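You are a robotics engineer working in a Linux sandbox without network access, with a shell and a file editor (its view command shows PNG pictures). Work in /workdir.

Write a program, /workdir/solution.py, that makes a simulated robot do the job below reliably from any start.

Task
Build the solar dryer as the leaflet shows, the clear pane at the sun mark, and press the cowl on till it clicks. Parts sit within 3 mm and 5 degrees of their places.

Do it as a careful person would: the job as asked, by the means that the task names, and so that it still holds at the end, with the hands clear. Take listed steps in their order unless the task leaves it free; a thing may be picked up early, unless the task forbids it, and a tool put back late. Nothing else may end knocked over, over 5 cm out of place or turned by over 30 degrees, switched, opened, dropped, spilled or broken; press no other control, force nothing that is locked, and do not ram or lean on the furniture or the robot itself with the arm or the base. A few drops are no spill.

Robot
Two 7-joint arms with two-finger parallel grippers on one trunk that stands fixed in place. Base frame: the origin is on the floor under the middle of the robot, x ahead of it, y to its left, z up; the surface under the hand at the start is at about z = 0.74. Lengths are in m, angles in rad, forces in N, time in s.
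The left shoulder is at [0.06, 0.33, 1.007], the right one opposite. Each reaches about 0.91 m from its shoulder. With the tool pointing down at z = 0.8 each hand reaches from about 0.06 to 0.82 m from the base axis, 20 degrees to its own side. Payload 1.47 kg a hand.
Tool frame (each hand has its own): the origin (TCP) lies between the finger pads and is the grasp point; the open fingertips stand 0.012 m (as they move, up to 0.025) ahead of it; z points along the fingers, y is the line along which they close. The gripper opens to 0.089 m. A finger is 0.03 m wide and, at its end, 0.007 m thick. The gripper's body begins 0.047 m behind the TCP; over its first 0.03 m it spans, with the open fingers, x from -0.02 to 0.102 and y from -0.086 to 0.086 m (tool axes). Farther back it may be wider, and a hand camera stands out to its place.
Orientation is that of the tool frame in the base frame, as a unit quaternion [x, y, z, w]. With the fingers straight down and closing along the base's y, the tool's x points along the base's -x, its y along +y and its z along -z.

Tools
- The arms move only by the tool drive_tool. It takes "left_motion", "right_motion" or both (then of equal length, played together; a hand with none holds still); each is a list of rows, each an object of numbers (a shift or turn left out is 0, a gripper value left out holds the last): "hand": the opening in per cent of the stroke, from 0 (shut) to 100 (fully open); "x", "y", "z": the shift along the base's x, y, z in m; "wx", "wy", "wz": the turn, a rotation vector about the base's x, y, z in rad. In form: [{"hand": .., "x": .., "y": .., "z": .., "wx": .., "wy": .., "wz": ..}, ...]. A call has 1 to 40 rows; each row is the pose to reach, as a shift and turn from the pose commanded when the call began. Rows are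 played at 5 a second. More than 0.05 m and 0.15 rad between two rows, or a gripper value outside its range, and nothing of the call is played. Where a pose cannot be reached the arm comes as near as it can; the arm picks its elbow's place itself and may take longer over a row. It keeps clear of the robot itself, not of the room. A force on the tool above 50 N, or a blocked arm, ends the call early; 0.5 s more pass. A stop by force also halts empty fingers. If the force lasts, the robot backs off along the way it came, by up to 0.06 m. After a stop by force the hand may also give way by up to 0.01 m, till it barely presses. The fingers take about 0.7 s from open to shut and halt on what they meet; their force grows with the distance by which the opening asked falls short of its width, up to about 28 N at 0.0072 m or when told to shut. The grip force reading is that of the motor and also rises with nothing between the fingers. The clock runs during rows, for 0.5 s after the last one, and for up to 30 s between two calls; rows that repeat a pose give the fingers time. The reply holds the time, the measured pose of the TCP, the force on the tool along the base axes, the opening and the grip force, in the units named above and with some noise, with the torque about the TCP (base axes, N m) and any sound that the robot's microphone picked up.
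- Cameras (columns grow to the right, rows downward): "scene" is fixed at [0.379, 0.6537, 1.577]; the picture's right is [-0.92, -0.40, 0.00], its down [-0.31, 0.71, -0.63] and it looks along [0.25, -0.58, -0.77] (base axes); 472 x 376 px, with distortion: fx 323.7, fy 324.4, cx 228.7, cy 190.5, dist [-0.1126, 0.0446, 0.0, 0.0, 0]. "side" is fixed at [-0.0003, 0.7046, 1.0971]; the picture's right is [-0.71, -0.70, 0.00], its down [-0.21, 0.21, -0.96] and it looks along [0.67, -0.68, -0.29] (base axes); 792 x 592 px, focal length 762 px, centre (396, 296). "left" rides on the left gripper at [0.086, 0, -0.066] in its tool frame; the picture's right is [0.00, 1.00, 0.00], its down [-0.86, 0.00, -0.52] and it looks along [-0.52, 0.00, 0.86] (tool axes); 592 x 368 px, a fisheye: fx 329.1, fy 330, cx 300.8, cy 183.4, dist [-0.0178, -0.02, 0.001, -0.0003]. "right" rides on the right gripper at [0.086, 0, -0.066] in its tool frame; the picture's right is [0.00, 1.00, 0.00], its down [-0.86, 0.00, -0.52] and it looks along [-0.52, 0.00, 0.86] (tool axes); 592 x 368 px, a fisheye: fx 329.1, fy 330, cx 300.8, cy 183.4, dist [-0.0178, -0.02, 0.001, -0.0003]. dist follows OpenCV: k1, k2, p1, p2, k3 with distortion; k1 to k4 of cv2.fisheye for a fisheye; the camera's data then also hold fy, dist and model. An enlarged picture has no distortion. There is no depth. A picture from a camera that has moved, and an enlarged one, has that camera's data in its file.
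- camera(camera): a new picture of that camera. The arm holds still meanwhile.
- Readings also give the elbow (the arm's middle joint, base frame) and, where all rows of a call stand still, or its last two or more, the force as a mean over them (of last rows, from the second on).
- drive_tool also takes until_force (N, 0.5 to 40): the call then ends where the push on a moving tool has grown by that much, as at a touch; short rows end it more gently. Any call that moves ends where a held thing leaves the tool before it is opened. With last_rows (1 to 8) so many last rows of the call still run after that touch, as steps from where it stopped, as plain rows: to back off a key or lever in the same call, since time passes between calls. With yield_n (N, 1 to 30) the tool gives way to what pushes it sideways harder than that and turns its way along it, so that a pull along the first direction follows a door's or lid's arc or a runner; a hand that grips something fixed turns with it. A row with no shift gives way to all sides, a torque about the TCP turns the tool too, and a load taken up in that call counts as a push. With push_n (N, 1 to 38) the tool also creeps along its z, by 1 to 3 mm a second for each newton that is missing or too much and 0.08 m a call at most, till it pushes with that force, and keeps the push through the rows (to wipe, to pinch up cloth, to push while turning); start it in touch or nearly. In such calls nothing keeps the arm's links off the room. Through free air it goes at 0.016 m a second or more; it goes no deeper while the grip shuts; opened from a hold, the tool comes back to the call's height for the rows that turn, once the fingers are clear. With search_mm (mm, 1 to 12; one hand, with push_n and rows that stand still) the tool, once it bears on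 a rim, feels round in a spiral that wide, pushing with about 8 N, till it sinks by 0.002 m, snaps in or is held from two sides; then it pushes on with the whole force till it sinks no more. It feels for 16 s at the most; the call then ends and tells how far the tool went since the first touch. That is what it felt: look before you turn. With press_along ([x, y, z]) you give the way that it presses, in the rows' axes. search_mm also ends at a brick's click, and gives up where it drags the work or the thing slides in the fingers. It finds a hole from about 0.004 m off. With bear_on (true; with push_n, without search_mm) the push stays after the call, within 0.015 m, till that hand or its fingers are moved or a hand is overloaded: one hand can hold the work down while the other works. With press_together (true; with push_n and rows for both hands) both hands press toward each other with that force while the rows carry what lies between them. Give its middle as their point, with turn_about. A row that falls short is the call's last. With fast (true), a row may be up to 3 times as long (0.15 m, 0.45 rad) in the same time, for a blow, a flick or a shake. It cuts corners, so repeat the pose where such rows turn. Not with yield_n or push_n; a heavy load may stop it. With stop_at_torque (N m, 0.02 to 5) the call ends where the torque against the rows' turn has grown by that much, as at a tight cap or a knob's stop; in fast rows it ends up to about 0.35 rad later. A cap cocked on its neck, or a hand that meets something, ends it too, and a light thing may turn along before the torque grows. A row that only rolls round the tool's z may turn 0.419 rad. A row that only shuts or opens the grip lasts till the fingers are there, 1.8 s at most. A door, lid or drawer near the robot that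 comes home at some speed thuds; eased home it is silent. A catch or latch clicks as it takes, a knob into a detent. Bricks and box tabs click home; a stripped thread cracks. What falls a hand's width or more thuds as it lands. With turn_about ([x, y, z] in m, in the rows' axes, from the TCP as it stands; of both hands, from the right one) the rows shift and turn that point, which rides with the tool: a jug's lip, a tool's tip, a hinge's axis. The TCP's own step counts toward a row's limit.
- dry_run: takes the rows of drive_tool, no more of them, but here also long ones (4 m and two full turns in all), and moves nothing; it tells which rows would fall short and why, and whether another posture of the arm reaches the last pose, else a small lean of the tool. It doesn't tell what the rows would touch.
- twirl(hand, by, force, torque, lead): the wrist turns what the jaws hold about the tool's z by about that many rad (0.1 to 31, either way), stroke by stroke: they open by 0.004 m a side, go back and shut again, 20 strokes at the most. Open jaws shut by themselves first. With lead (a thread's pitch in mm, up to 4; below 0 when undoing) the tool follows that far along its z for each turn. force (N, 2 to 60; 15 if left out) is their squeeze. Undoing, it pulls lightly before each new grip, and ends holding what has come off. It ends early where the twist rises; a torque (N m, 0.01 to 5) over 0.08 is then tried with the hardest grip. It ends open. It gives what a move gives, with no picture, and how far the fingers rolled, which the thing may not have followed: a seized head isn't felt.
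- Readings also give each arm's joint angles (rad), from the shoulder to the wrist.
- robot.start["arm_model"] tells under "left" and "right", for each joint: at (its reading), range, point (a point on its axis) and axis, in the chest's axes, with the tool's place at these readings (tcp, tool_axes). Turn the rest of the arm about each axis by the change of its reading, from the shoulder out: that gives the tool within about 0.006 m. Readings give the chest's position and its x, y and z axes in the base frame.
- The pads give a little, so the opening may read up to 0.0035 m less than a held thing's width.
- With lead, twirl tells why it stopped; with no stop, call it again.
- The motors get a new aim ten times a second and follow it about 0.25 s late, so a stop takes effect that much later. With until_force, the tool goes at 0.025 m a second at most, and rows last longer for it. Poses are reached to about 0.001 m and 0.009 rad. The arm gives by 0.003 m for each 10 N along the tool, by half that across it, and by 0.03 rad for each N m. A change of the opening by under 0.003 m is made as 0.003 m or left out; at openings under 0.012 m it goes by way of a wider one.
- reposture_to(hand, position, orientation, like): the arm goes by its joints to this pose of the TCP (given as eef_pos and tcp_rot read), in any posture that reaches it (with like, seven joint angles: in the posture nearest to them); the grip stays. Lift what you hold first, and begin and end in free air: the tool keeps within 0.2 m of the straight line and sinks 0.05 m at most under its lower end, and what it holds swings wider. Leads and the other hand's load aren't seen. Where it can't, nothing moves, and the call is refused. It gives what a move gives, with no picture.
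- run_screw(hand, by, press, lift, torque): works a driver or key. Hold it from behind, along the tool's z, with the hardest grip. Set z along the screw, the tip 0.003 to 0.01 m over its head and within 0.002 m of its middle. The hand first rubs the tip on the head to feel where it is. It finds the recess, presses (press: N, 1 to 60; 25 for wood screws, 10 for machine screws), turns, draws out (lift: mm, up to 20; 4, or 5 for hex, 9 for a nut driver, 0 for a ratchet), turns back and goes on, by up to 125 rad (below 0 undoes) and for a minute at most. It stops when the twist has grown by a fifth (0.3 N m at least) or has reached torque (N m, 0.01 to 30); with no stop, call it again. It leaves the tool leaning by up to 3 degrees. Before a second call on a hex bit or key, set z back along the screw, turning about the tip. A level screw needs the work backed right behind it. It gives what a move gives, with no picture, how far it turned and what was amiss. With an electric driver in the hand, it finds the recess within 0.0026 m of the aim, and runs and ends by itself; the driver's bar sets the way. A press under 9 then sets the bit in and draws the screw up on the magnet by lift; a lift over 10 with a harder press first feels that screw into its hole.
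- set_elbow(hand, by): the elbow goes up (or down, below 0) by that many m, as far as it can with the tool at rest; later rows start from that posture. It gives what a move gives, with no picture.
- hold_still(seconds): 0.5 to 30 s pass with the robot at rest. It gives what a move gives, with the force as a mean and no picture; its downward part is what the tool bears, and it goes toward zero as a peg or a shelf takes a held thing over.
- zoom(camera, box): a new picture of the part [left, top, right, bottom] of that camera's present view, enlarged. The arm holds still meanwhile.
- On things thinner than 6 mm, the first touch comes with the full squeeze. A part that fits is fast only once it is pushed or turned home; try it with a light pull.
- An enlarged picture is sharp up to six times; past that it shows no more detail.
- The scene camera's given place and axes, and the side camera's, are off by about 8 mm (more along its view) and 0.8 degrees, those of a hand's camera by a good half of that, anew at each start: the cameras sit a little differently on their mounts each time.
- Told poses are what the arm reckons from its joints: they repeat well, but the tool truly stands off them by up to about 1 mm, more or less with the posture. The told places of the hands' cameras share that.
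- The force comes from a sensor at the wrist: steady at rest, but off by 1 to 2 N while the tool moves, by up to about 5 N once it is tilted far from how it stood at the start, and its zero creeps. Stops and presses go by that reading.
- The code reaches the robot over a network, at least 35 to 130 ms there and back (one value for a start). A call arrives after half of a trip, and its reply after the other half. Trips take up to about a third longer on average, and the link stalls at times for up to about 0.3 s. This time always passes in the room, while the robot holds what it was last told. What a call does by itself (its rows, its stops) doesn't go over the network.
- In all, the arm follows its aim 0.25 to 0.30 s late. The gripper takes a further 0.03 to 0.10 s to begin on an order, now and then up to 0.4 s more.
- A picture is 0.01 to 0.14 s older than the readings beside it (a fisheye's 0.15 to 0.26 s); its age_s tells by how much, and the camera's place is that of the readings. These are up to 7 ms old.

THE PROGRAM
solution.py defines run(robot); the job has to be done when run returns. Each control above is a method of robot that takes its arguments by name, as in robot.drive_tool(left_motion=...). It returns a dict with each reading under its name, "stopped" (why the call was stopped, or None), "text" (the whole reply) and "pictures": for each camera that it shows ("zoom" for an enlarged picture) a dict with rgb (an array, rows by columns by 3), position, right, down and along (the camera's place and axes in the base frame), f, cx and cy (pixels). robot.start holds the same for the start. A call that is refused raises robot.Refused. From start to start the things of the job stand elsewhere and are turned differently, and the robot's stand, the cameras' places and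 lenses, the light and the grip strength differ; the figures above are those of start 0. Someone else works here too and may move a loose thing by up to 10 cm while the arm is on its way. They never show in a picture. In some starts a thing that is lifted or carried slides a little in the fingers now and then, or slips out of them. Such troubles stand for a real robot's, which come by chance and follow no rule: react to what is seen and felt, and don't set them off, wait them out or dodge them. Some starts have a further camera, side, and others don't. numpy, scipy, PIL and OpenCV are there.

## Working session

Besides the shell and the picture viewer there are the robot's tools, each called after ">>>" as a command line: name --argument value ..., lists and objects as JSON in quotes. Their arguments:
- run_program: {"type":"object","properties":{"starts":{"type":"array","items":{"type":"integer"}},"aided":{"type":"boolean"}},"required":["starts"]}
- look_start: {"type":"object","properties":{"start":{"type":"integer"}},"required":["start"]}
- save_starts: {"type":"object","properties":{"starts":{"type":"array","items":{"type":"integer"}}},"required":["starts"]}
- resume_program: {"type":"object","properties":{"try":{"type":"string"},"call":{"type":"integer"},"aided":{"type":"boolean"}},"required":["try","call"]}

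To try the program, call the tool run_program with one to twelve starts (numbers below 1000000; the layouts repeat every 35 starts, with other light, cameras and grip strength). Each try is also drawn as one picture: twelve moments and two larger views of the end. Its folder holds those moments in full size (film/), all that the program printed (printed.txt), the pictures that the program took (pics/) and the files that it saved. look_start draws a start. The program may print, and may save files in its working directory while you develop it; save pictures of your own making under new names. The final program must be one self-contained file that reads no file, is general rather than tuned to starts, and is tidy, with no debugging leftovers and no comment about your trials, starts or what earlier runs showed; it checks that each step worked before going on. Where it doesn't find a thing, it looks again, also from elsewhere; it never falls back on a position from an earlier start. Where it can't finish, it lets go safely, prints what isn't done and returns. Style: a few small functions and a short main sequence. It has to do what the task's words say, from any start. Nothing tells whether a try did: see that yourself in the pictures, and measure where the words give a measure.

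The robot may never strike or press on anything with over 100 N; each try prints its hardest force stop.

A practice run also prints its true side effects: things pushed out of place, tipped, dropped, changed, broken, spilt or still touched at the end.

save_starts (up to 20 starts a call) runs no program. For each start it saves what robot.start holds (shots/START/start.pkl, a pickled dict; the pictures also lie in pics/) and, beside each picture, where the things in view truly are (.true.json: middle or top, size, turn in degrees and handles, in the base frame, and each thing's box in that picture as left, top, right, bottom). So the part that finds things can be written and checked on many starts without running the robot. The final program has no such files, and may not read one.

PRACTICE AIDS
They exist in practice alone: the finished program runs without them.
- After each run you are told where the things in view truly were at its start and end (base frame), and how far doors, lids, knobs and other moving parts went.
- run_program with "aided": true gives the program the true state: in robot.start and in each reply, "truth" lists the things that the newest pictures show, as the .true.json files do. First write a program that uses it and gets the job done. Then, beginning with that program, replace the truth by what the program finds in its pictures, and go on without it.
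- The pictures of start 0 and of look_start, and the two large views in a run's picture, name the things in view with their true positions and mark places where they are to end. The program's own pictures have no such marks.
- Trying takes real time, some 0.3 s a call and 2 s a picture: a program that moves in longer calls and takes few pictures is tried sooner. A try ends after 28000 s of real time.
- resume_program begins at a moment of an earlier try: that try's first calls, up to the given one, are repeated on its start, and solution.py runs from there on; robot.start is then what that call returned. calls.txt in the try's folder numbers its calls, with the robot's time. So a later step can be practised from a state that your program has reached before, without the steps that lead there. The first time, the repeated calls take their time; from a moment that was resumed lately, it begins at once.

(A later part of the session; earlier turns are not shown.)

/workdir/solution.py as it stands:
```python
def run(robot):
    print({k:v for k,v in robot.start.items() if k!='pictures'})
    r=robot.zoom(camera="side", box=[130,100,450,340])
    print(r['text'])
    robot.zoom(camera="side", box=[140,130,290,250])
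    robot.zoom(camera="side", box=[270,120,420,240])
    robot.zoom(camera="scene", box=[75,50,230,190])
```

View /workdir/dev/scenes0.png

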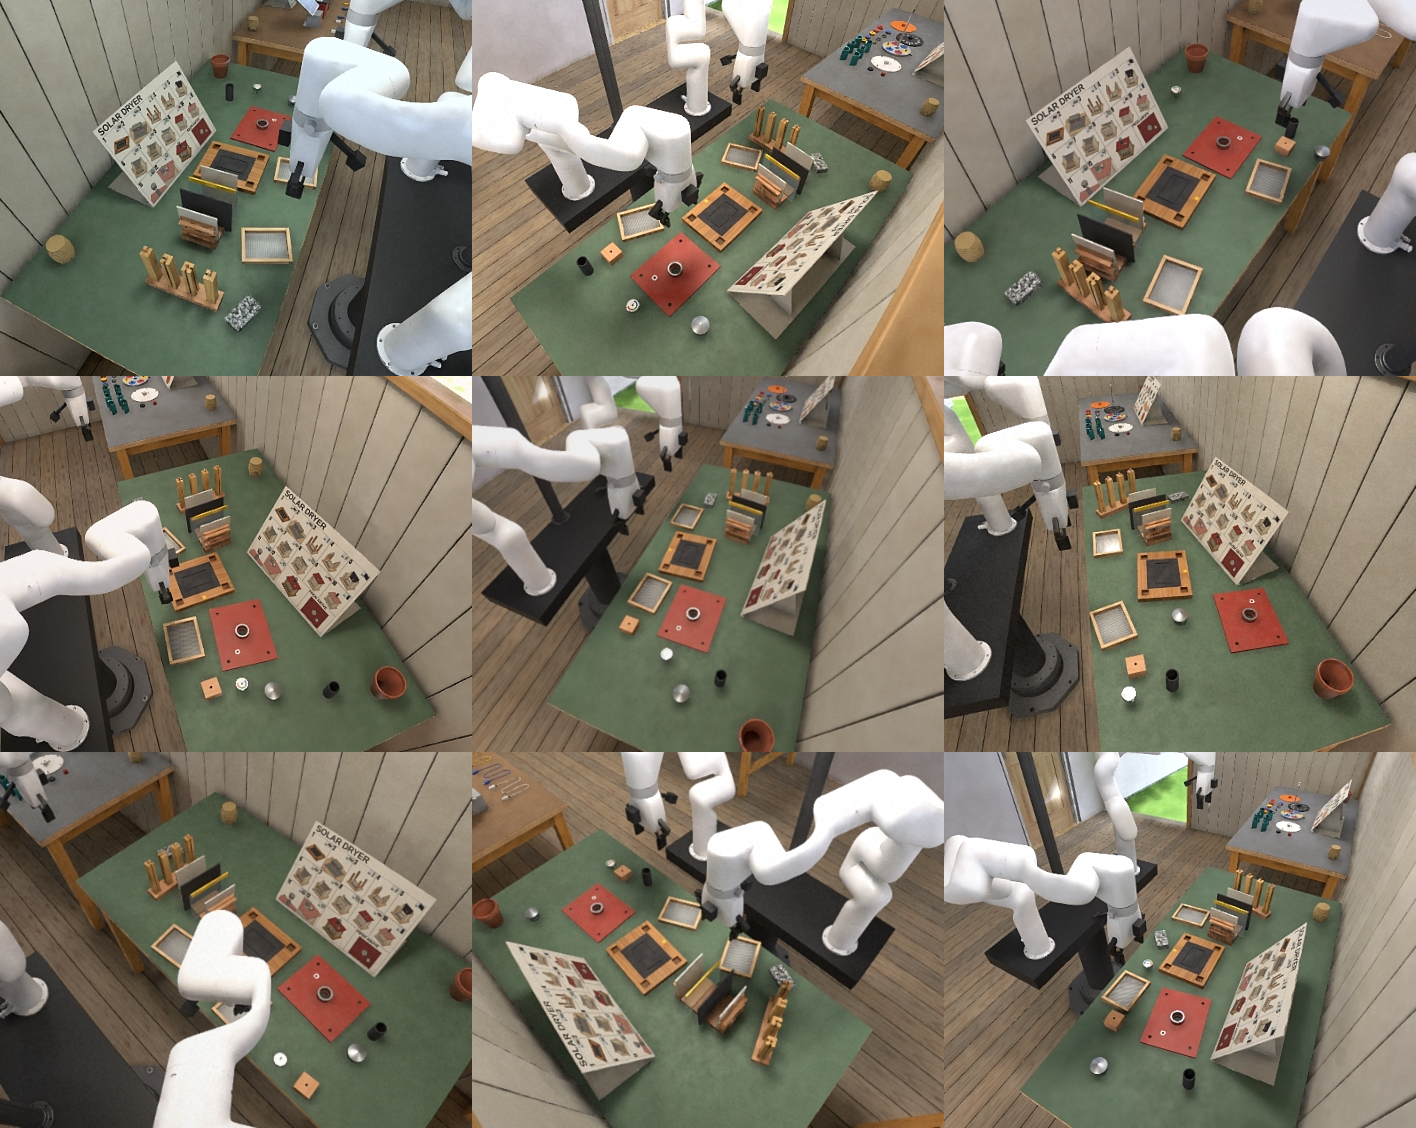

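View /workdir/dev/scenes1.png

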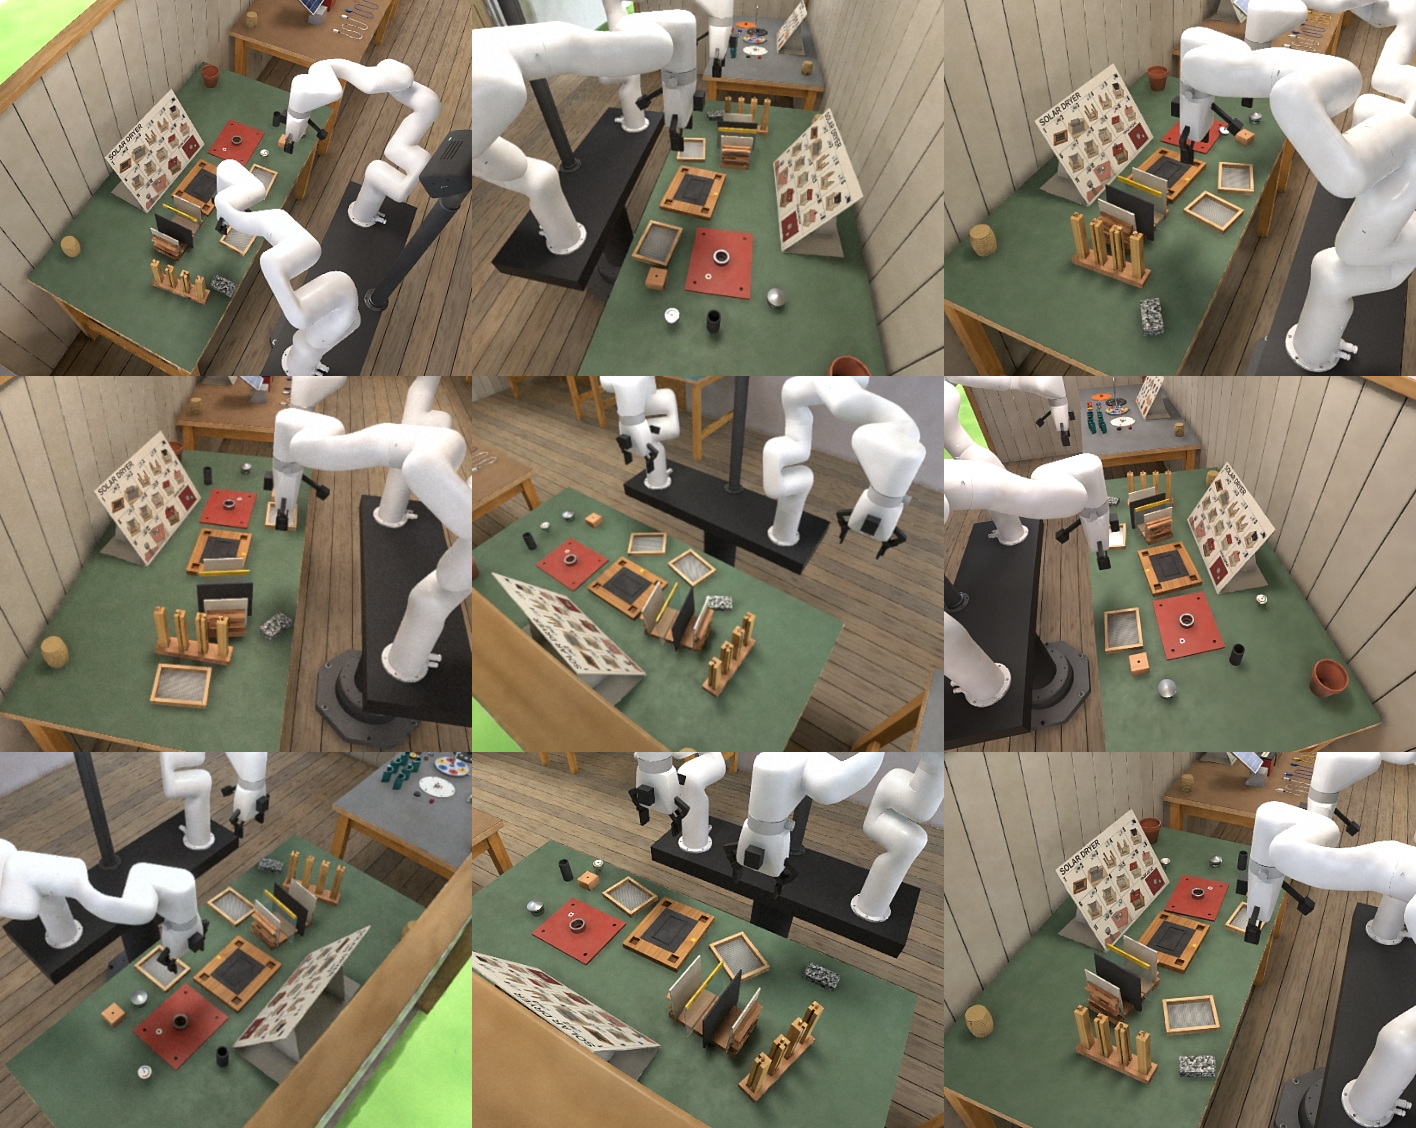

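```bash
cd /workdir; cat > dev/tab.py <<'EOF'
import json, glob
for s in range(20):
    T={}
    for c in ['scene','side','left','right']:
        try: t=json.load(open(f'shots/{s}/pics/000_{c}.true.json'))['things']
        except: continue
        for x in t: T[(x['name'],tuple(x['centre']))]=x
    out=[]
    def f(x): return f"({x['centre'][0]:.2f},{x['centre'][1]:.2f},{x['yaw']:.0f})"
    g=lambda n:[x for x in T.values() if x['name']==n]
    print(s,'B',*map(f,g('dryer base')),'St',*map(f,g('heat stone')),'P',f(g('grooved post')[0]),[x['yaw'] for x in g('grooved post')],'Pane',*map(f,g('clear pane')),'Sv',*map(f,g('drying sieve')),'R',*map(f,g('dryer roof')),'pi',*map(f,g('chimney pipe')),'th',*map(f,g('stem thermometer')),'cw',*map(f,g('chimney cowl')), set(tuple(x['size']) for x in T.values()).__len__())
EOF
python3 dev/tab.py; awk '{print $1,$2,$6,$7,$8,$(NF-1),$NF}' dev/all.txt | grep -v start| sort | uniq -c | head -40
```

```text
0 B (0.68,-0.06,-177) St (0.46,0.40,-112) P (0.54,0.39,-88) [-88.0, 92.0, 2.0, -88.0] Pane (0.66,0.14,3) Sv (0.47,0.19,23) (0.47,-0.12,10) R (0.66,-0.31,-91) pi (0.85,-0.44,78) th (0.76,-0.52,-146) cw (0.59,-0.51,6) 9
1 B (0.55,-0.06,-91) St (0.67,0.39,-37) P (0.39,0.35,-91) [-91.0, 89.0, -1.0, -91.0] Pane (0.62,0.17,-5) Sv (0.42,0.21,-156) (0.36,-0.27,62) R (0.58,-0.31,-91) pi (0.37,-0.50,73) th (0.58,-0.48,-90) cw (0.75,-0.38,124) 9
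2 B (0.63,-0.10,-82) St (0.75,0.39,-95) P (0.50,0.30,-90) [-90.0, 90.0, 0.0, -90.0] Pane (0.66,0.12,12) Sv (0.45,0.15,-75) (0.41,-0.31,-76) R (0.61,-0.36,-87) pi (0.46,-0.54,65) th (0.88,-0.46,160) cw (0.33,-0.51,40) 9
3 B (0.56,0.01,2) St (0.45,0.47,-83) P (0.62,0.39,-83) [-83.0, 97.0, 7.0, -83.0] Pane (0.68,0.21,5) Sv (0.49,0.22,-70) (0.46,-0.19,84) R (0.64,-0.23,-97) pi (0.82,-0.50,62) th (0.58,-0.39,179) cw (0.66,-0.44,-3) 9
4 B (0.56,-0.00,-85) St (0.52,0.36,-85) P (0.61,0.43,-78) [-78.0, 102.0, 12.0, -78.0] Pane (0.72,0.23,-7) Sv (0.46,0.21,90) (0.49,-0.22,-93) R (0.68,-0.25,-89) pi (0.83,-0.43,96) th (0.65,-0.42,68) cw (0.74,-0.51,-67) 9
5 B (0.69,-0.14,81) St (0.87,0.33,-166) P (0.51,0.30,-66) [-66.0, 114.0, 24.0, -66.0] Pane (0.70,0.11,10) Sv (0.51,0.09,-92) (0.49,-0.31,-79) R (0.91,-0.38,85) pi (0.62,-0.54,-72) th (0.51,-0.55,-159) cw (0.70,-0.34,139) 9
6 B (0.70,-0.04,-91) St (0.76,0.47,-13) P (0.60,0.36,-91) [-91.0, 89.0, -1.0, -91.0] Pane (0.69,0.17,-6) Sv (0.51,0.13,-83) (0.51,-0.16,179) R (0.71,-0.30,86) pi (0.72,-0.48,113) th (0.47,-0.34,23) cw (0.63,-0.48,-53) 9
7 B (0.58,-0.12,-95) St (0.33,0.27,-111) P (0.42,0.31,-68) [-68.0, 112.0, 22.0, -68.0] Pane (0.55,0.12,3) Sv (0.36,0.11,24) (0.37,-0.16,116) R (0.57,-0.40,-88) pi (0.35,-0.37,-170) th (0.40,-0.53,173) cw (0.75,-0.56,139) 9
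8 B (0.65,-0.10,-90) St (0.48,-0.06,-51) P (0.66,0.35,-107) [-107.0, 73.0, -17.0, -107.0] Pane (0.70,0.12,-5) Sv (0.53,0.14,3) (0.50,-0.34,-92) R (0.71,-0.36,-79) pi (0.84,-0.53,45) th (0.52,-0.22,12) cw (0.59,-0.61,28) 9
9 B (0.69,-0.14,-94) St (0.42,0.21,-1) P (0.47,0.28,-83) [-83.0, 97.0, 7.0, -83.0] Pane (0.67,0.08,0) Sv (0.46,-0.01,-94) (0.50,-0.27,-88) R (0.68,-0.42,91) pi (0.57,-0.61,141) th (0.54,-0.40,63) cw (0.45,-0.60,136) 9
10 B (0.42,-0.06,84) St (0.43,0.47,26) P (0.48,0.37,-85) [-85.0, 95.0, 5.0, -85.0] Pane (0.54,0.17,5) Sv (0.36,0.18,-81) (0.36,-0.29,-96) R (0.56,-0.31,-88) pi (0.56,-0.51,3) th (0.46,-0.52,-26) cw (0.72,-0.41,-115) 9
11 B (0.63,-0.10,-97) St (0.43,0.41,122) P (0.51,0.31,-89) [-89.0, 91.0, 1.0, -89.0] Pane (0.61,0.12,-7) Sv (0.42,0.00,166) (0.41,-0.18,-72) R (0.64,-0.39,-92) pi (0.74,-0.57,166) th (0.54,-0.42,111) cw (0.46,-0.56,-25) 9
12 B (0.65,0.00,-90) St (0.42,0.28,54) P (0.55,0.40,-90) [-90.0, 90.0, 0.0, -90.0] Pane (0.59,0.21,14) Sv (0.64,0.51,-174) (0.46,-0.25,-87) R (0.67,-0.27,-91) pi (0.79,-0.43,17) th (0.51,-0.46,155) cw (0.65,-0.54,31) 9
13 B (0.62,-0.01,-90) St (0.50,0.30,-59) P (0.58,0.44,-91) [-91.0, 89.0, -1.0, -91.0] Pane (0.65,0.22,14) Sv (0.42,0.13,-104) (0.41,-0.09,125) R (0.65,-0.27,-90) pi (0.69,-0.47,-15) th (0.59,-0.49,-48) cw (0.48,-0.48,-136) 9
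14 B (0.66,-0.01,-85) St (0.48,0.46,156) P (0.59,0.43,-100) [-100.0, 80.0, -10.0, -100.0] Pane (0.65,0.21,13) Sv (0.47,0.21,-98) (0.46,-0.24,-94) R (0.66,-0.26,-90) pi (0.77,-0.41,-135) th (0.92,-0.24,-160) cw (0.55,-0.46,79) 9
15 B (0.61,-0.05,-88) St (0.38,0.40,-155) P (0.49,0.37,-73) [-73.0, 107.0, 17.0, -73.0] Pane (0.59,0.17,-10) Sv (0.41,0.15,-4) (0.42,-0.20,-179) R (0.60,-0.30,-89) pi (0.77,-0.30,47) th (0.65,-0.47,-37) cw (0.46,-0.33,-52) 9
16 B (0.48,-0.16,-178) St (0.41,0.28,-91) P (0.61,0.29,-107) [-107.0, 73.0, -17.0, -107.0] Pane (0.66,0.06,-3) Sv (0.46,0.06,-122) (0.42,-0.36,-102) R (0.61,-0.41,-90) pi (0.45,-0.60,127) th (0.37,-0.53,-54) cw (0.62,-0.57,74) 9
17 B (0.70,-0.01,-92) St (0.47,0.39,-157) P (0.59,0.45,-94) [-94.0, 86.0, -4.0, -94.0] Pane (0.74,0.22,-13) Sv (0.55,0.24,-151) (0.50,-0.20,-98) R (0.71,-0.26,-86) pi (0.61,-0.50,-68) th (0.88,-0.38,33) cw (0.71,-0.48,-112) 9
18 B (0.69,-0.06,-80) St (0.49,0.31,-31) P (0.64,0.36,-87) [-87.0, 93.0, 3.0, -87.0] Pane (0.65,0.18,-3) Sv (0.47,0.11,-101) (0.49,-0.20,-75) R (0.71,-0.37,12) pi (0.72,-0.57,-90) th (0.46,-0.33,171) cw (0.48,-0.55,-127) 9
19 B (0.66,0.00,-88) St (0.60,0.51,172) P (0.58,0.41,-95) [-95.0, 85.0, -5.0, -95.0] Pane (0.69,0.22,-5) Sv (0.49,0.06,96) (0.52,-0.21,-99) R (0.73,-0.24,-88) pi (0.67,-0.46,95) th (0.47,-0.34,-51) cw (0.82,-0.47,60) 9
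     20 black panel [0.156, 0.004, 0.136] [0.746, 0.882]
     20 chimney cowl [0.05, 0.05, 0.041] [0.74, 0.781]
     20 chimney pipe [0.034, 0.034, 0.07] [0.74, 0.81]
     20 clear pane [0.156, 0.004, 0.136] [0.746, 0.882]
      1 dict_keys(['stopped', 'text', 'left_contact_force', 'left_torque', 'left_width', 'pictures', 'arm_model'])
     20 dryer base [0.22, 0.18, 0.026] [0.74, 0.766]
     20 dryer roof [0.22, 0.18, 0.026] [0.74, 0.766]
     40 drying sieve [0.143, 0.112, 0.018] [0.74, 0.758]
     80 grooved post [0.024, 0.024, 0.166] [0.746, 0.912]
     20 heat stone [0.09, 0.048, 0.022] [0.74, 0.762]
     40 runner wall [0.116, 0.024, 0.136] [0.745, 0.882]
      1 stem thermometer [0.038, 0.038, 0.041] [0.738, 0.792]
     19 stem thermometer [0.038, 0.038, 0.041] [0.74, 0.781]
      1 {'position': array([0.2526, array([-1.4e-03, 1.0e+00, -4.0e-04]), 592, 3)}
```

```bash
cd /workdir; cat > dev/lib0.py <<'EOF'
import numpy as np, cv2
from scipy.spatial.transform import Rotation as Rot
DOWN=Rot.from_quat([0,1,0,0])
class Bot:
    def __init__(s,robot):
        s.r=robot; s.last=robot.start
    def pose(s,h): return np.array(s.last[h+'_eef_pos']),Rot.from_quat(s.last[h+'_tcp_rot'])
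    def go(s,h,p,R=None,hand=None,step=0.04,rs=0.13,**kw):
        p0,R0=s.pose(h)
        if R is None: R=R0
        d=np.array(p)-p0; w=(R*R0.inv()).as_rotvec()
        n=int(max(1,np.ceil(np.linalg.norm(d)/step),np.ceil(np.linalg.norm(w)/rs)))
        rows=[]
        for i in range(1,n+1):
            a=i/n
            r=dict(zip(['x','y','z','wx','wy','wz'],map(float,np.r_[d*a,w*a])))
            if hand is not None: r['hand']=hand
            rows.append(r)
        s.last=s.r.drive_tool(**{h+'_motion':rows},**kw)
        return s.last
def look_R(az,tilt):
    # camera looks along azimuth az (deg), tilt deg from the vertical
    return Rot.from_euler('z',az,degrees=True)*Rot.from_euler('y',-(tilt-31.1),degrees=True)*DOWN
def cam_to(b,h,target,az,tilt,dist):
    R=look_R(az,tilt)
    along=R.apply([-0.517,0,0.856])
    c=np.array(target)-along*dist
    p=c-R.apply([0.086,0,-0.066])
    r=b.go(h,p,R)
    print('err',np.array(r[h+'_eef_pos'])-p, r['stopped'])
    return r
EOF
cat dev/lib0.py > solution.py; cat >> solution.py <<'EOF'
def run(robot):
    b=Bot(robot)
    print(robot.start['text'])
    r=b.go('right',[0.4,-0.45,1.1])
    print(r['text']); print(r.keys(), r['pictures'].keys())
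    cam_to(b,'left',[0.93,0.0,0.87],0,55,0.42)
    r=robot.camera(camera='left'); print(r['text'])
    for box in ([100,0,500,250],[130,40,310,152],[280,40,460,152],[130,130,310,242],[280,130,460,242],[130,200,310,312],[280,200,460,312]):
        r=robot.zoom(camera='left',box=box)
    print(r['text'])
EOF
```

```text
(no output)
```

>>> run_program --starts '[0]'

```text
start 0: the program ran to its end; ended at 6 s after 10 calls; force stops 0; side effects: none; picture: runs/003_start0/film.png
truly, at the start (base frame, m): dryer base middle [0.681, -0.062, 0.753], turned -177.0 degrees; heat stone middle [0.455, 0.397, 0.751], turned -112.0 degrees; grooved post middle [0.543, 0.394, 0.829], turned -88.0 degrees; grooved post middle [0.598, 0.396, 0.829], turned 92.0 degrees; grooved post middle [0.653, 0.398, 0.829], turned 2.0 degrees; grooved post middle [0.708, 0.4, 0.829], turned -88.0 degrees; runner wall middle [0.655, 0.247, 0.813], turned -177.0 degrees; runner wall middle [0.664, 0.076, 0.813], turned 3.0 degrees; black panel middle [0.659, 0.184, 0.814], turned 3.0 degrees; clear pane middle [0.661, 0.136, 0.814], turned 3.0 degrees; drying sieve middle [0.469, 0.186, 0.749], turned 23.0 degrees; drying sieve middle [0.466, -0.124, 0.749], turned 10.0 degrees; dryer roof middle [0.658, -0.311, 0.753], turned -91.0 degrees; chimney pipe middle [0.853, -0.438, 0.775], turned 78.0 degrees; stem thermometer middle [0.757, -0.523, 0.761], turned -146.0 degrees; chimney cowl middle [0.59, -0.512, 0.76], turned 6.0 degrees
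truly, at the end (base frame, m): dryer base middle [0.681, -0.062, 0.753], turned -177.0 degrees; heat stone middle [0.455, 0.397, 0.751], turned -112.0 degrees; grooved post middle [0.543, 0.394, 0.829], turned -88.0 degrees; grooved post middle [0.598, 0.396, 0.829], turned 92.0 degrees; grooved post middle [0.653, 0.398, 0.829], turned 2.0 degrees; grooved post middle [0.708, 0.4, 0.829], turned -88.0 degrees; runner wall middle [0.655, 0.247, 0.813], turned -177.0 degrees; runner wall middle [0.664, 0.076, 0.813], turned 3.0 degrees; black panel middle [0.659, 0.184, 0.814], turned 3.0 degrees; clear pane middle [0.661, 0.136, 0.814], turned 3.0 degrees; drying sieve middle [0.469, 0.186, 0.749], turned 23.0 degrees; drying sieve middle [0.466, -0.124, 0.749], turned 10.0 degrees; dryer roof middle [0.658, -0.311, 0.753], turned -91.0 degrees; chimney pipe middle [0.853, -0.438, 0.775], turned 78.0 degrees; stem thermometer middle [0.757, -0.523, 0.761], turned -146.0 degrees; chimney cowl middle [0.59, -0.512, 0.76], turned 6.0 degrees
t: 0.0
left_eef_pos: [0.4217, 0.1914, 1.0802]
left_tcp_rot: [-0.001, 1.0, 0.0, 0.0]
left_contact_force: [0.0, 0.0, 0.0]
left_torque: [0.0, 0.0, 0.0]
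left_width: 0.0888
left_gripper_force: 0.0
left_joint angles: [0.668, -0.319, -0.251, 2.03, -0.079, 1.424, -2.7]
left_elbow: [0.0342, 0.367, 1.3009]
right_eef_pos: [0.4017, -0.2303, 1.0932]
right_tcp_rot: [0.001, 1.0, 0.0, 0.002]
right_contact_force: [0.0, 0.0, 0.0]
right_torque: [0.0, 0.0, 0.0]
right_width: 0.0888
right_gripper_force: 0.0
right_joint angles: [1.365, -0.646, -0.752, 2.058, -0.426, 1.585, -2.424]
right_elbow: [0.0651, -0.4799, 1.264]
chest position: [-0.0002, 0.0, 1.0068]
chest axes: [[1.0, 0.0, 0.0], [0.0, 1.0, 0.0], [0.0, 0.0, 1.0]]
t: 1.8
left_eef_pos: [0.4218, 0.1914, 1.0802]
left_tcp_rot: [-0.001, 1.0, 0.0, 0.0]
left_contact_force: [0.4, 0.1, 0.2]
left_torque: [-0.03, 0.06, 0.01]
left_width: 0.0888
left_gripper_force: 0.0
left_joint angles: [0.668, -0.319, -0.251, 2.03, -0.079, 1.422, -2.7]
left_elbow: [0.0342, 0.367, 1.3009]
right_eef_pos: [0.4001, -0.4506, 1.1]
right_tcp_rot: [0.001, 1.0, 0.001, 0.002]
right_contact_force: [0.1, -0.2, -0.2]
right_torque: [0.03, 0.0, 0.0]
right_width: 0.0888
right_gripper_force: 0.0
right_joint angles: [1.14, -0.909, -0.873, 1.988, -0.667, 1.784, -2.801]
right_elbow: [0.009, -0.5378, 1.214]
right joints allow a turn about the tool's z of: [6.283, -0.873]
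chest position: [-0.0002, 0.0, 1.0068]
chest axes: [[1.0, -0.0001, 0.0], [0.0001, 1.0, 0.0], [0.0, 0.0, 1.0]]
dict_keys(['stopped', 'text', 't', 'left_eef_pos', 'left_tcp_rot', 'left_contact_force', 'left_torque', 'left_width', 'left_gripper_force', 'left_joint angles', 'left_elbow', 'right_eef_pos', 'right_tcp_rot', 'right_contact_force', 'right_torque', 'right_width', 'right_gripper_force', 'right_joint angles', 'right_elbow', "right joints allow a turn about the tool's z of", 'chest position', 'chest axes', 'pictures']) dict_keys([])
err [ 0.00051242 -0.0003     -0.00092155] None
taken
2.85 times; it has an f, cx and cy of its own
```

```bash
cd /workdir; ls runs/003_start0/pics; cat runs/003_start0/pics/004_zoom.json
```

```text
000_left.json
000_left.png
000_right.json
000_right.png
000_scene.json
000_scene.png
000_side.json
000_side.png
003_left.json
003_left.png
004_zoom.json
004_zoom.png
005_zoom.json
005_zoom.png
006_zoom.json
006_zoom.png
008_zoom.json
008_zoom.png
009_zoom.json
009_zoom.png
010_zoom.json
010_zoom.png
011_zoom.json
011_zoom.png
{"position": [0.5853, -0.0005, 1.1096], "right": [-0.0018, 1.0, -0.002], "down": [0.5731, 0.0027, 0.8195], "along": [0.8195, 0.0003, -0.5731], "f": 357.9, "cx": 297.5, "cy": 388.7, "age_s": 0.206}
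```

View /workdir/runs/003_start0/pics/002_zoom.png

```text
The path /workdir/runs/003_start0/pics/002_zoom.png does not exist. Please provide a valid path.
```

View /workdir/runs/003_start0/pics/003_left.png

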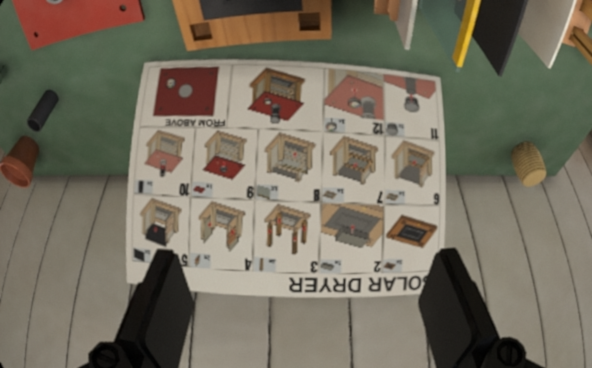

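View /workdir/runs/003_start0/pics/005_zoom.png

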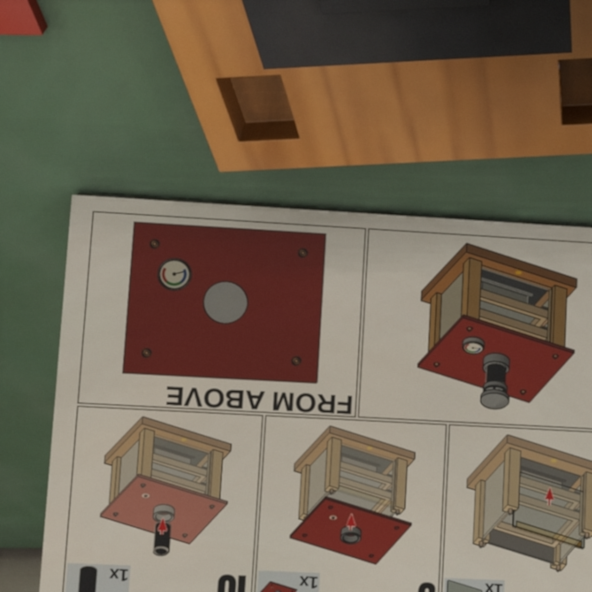

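```bash
cd /workdir; cat dev/lib0.py > solution.py; cat >> solution.py <<'EOF'
def run(robot):
    b=Bot(robot)
    r=b.go('right',[0.4,-0.45,1.1])
    cam_to(b,'left',[0.93,0.0,0.87],0,55,0.42)
    xs=[410,352,288,226,162]; 
    for j,y in enumerate([236,165,97]):
        for i,x in enumerate(xs):
            r=robot.zoom(camera='left',box=[x-40,y-40,x+40,y+40])
            cv2.imwrite(f'leaf_{j}_{i}.png',r['pictures']['zoom']['rgb'][::-1,::-1,::-1])
    print(r['text'])
    def shot(h,name,t,az,tilt,dist,half=70):
        cam_to(b,h,t,az,tilt,dist)
        r=robot.zoom(camera=h,box=[301-half,183-half,301+half,183+half])
        cv2.imwrite(f'v_{name}.png',r['pictures']['zoom']['rgb'][::-1,::-1,::-1])
    shot('left','base',[0.681,-0.062,0.766],0,10,0.35,120)
    shot('left','rack',[0.66,0.16,0.8],0,25,0.35,120)
    shot('left','sieve',[0.469,0.186,0.75],0,25,0.35,90)
    shot('left','posts',[0.62,0.396,0.85],0,15,0.3,130)
    shot('left','posts2',[0.62,0.396,0.85],60,55,0.35,110)
    b.go('left',[0.45,0.35,1.1],DOWN)
    shot('right','roof',[0.658,-0.311,0.75],0,20,0.35,120)
    shot('right','cowl',[0.59,-0.512,0.76],0,60,0.25,50)
    shot('right','thermo',[0.757,-0.523,0.76],0,65,0.25,50)
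    shot('right','pipe',[0.853,-0.438,0.775],0,50,0.25,70)
EOF
```

```text
(no output)
```

>>> run_program --starts '[0]'

```text
start 0: the program ran to its end; ended at 34 s after 36 calls; force stops 0; side effects: none; picture: runs/004_start0/film.png
truly, at the start (base frame, m): dryer base middle [0.681, -0.062, 0.753], turned -177.0 degrees; heat stone middle [0.455, 0.397, 0.751], turned -112.0 degrees; grooved post middle [0.543, 0.394, 0.829], turned -88.0 degrees; grooved post middle [0.598, 0.396, 0.829], turned 92.0 degrees; grooved post middle [0.653, 0.398, 0.829], turned 2.0 degrees; grooved post middle [0.708, 0.4, 0.829], turned -88.0 degrees; runner wall middle [0.655, 0.247, 0.813], turned -177.0 degrees; runner wall middle [0.664, 0.076, 0.813], turned 3.0 degrees; black panel middle [0.659, 0.184, 0.814], turned 3.0 degrees; clear pane middle [0.661, 0.136, 0.814], turned 3.0 degrees; drying sieve middle [0.469, 0.186, 0.749], turned 23.0 degrees; drying sieve middle [0.466, -0.124, 0.749], turned 10.0 degrees; dryer roof middle [0.658, -0.311, 0.753], turned -91.0 degrees; chimney pipe middle [0.853, -0.438, 0.775], turned 78.0 degrees; stem thermometer middle [0.757, -0.523, 0.761], turned -146.0 degrees; chimney cowl middle [0.59, -0.512, 0.76], turned 6.0 degrees
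truly, at the end (base frame, m): dryer base middle [0.681, -0.062, 0.753], turned -177.0 degrees; heat stone middle [0.455, 0.397, 0.751], turned -112.0 degrees; grooved post middle [0.543, 0.394, 0.829], turned -88.0 degrees; grooved post middle [0.598, 0.396, 0.829], turned 92.0 degrees; grooved post middle [0.653, 0.398, 0.829], turned 2.0 degrees; grooved post middle [0.708, 0.4, 0.829], turned -88.0 degrees; runner wall middle [0.655, 0.247, 0.813], turned -177.0 degrees; runner wall middle [0.664, 0.076, 0.813], turned 3.0 degrees; black panel middle [0.659, 0.184, 0.814], turned 3.0 degrees; clear pane middle [0.661, 0.136, 0.814], turned 3.0 degrees; drying sieve middle [0.469, 0.186, 0.749], turned 23.0 degrees; drying sieve middle [0.466, -0.124, 0.749], turned 10.0 degrees; dryer roof middle [0.658, -0.311, 0.753], turned -91.0 degrees; chimney pipe middle [0.853, -0.438, 0.775], turned 78.0 degrees; stem thermometer middle [0.757, -0.523, 0.761], turned -146.0 degrees; chimney cowl middle [0.59, -0.512, 0.76], turned 6.0 degrees
err [ 0.00031242 -0.          0.00127845] None
5.30 times; it has an f, cx and cy of its own
err [0.01148868 0.0511     0.05538036] None
err [ 0.0007891  -0.0003     -0.00076712] None
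err [-4.10899269e-04 -1.00000000e-04 -7.67117323e-04] None
err [-2.17962978e-05  2.00000000e-04  7.20894844e-04] None
err [1.24743861e-04 1.39865870e-04 9.84697220e-05] None
err [-0.00059939 -0.0016      0.00019007] None
err [ 6.89633514e-04  7.00000000e-04 -6.67869202e-05] None
err [ 1.44307459e-04  1.00000000e-04 -1.19342231e-04] None
err [-0.00064203 -0.0016      0.0002888 ] None
```

```bash
cd /workdir/runs/004_start0; ls; python3 -c "
import cv2,numpy as np
L=[[cv2.imread(f'leaf_{j}_{i}.png') for i in range(5)] for j in range(3)]
f=sum(L,[])
cv2.imwrite('/workdir/dev/l0.png',np.vstack([np.hstack(f[0:3]),np.hstack(f[3:6])]))
cv2.imwrite('/workdir/dev/l1.png',np.vstack([np.hstack(f[6:9]),np.hstack(f[9:12])]))
cv2.imwrite('/workdir/dev/l2.png',np.hstack(f[12:15]))
v=[cv2.imread(f'v_{n}.png') for n in 'base rack sieve posts posts2 roof cowl thermo pipe'.split()]
cv2.imwrite('/workdir/dev/v0.png',np.vstack([np.hstack(v[0:3]),np.hstack(v[3:6])]))
cv2.imwrite('/workdir/dev/v1.png',np.hstack(v[6:9]))
"
```

```text
calls.txt
film
film.png
leaf_0_0.png
leaf_0_1.png
leaf_0_2.png
leaf_0_3.png
leaf_0_4.png
leaf_1_0.png
leaf_1_1.png
leaf_1_2.png
leaf_1_3.png
leaf_1_4.png
leaf_2_0.png
leaf_2_1.png
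leaf_2_2.png
leaf_2_3.png
leaf_2_4.png
pics
printed.txt
solution.py
v_base.png
v_cowl.png
v_pipe.png
v_posts.png
v_posts2.png
v_rack.png
v_roof.png
v_sieve.png
v_thermo.png
```

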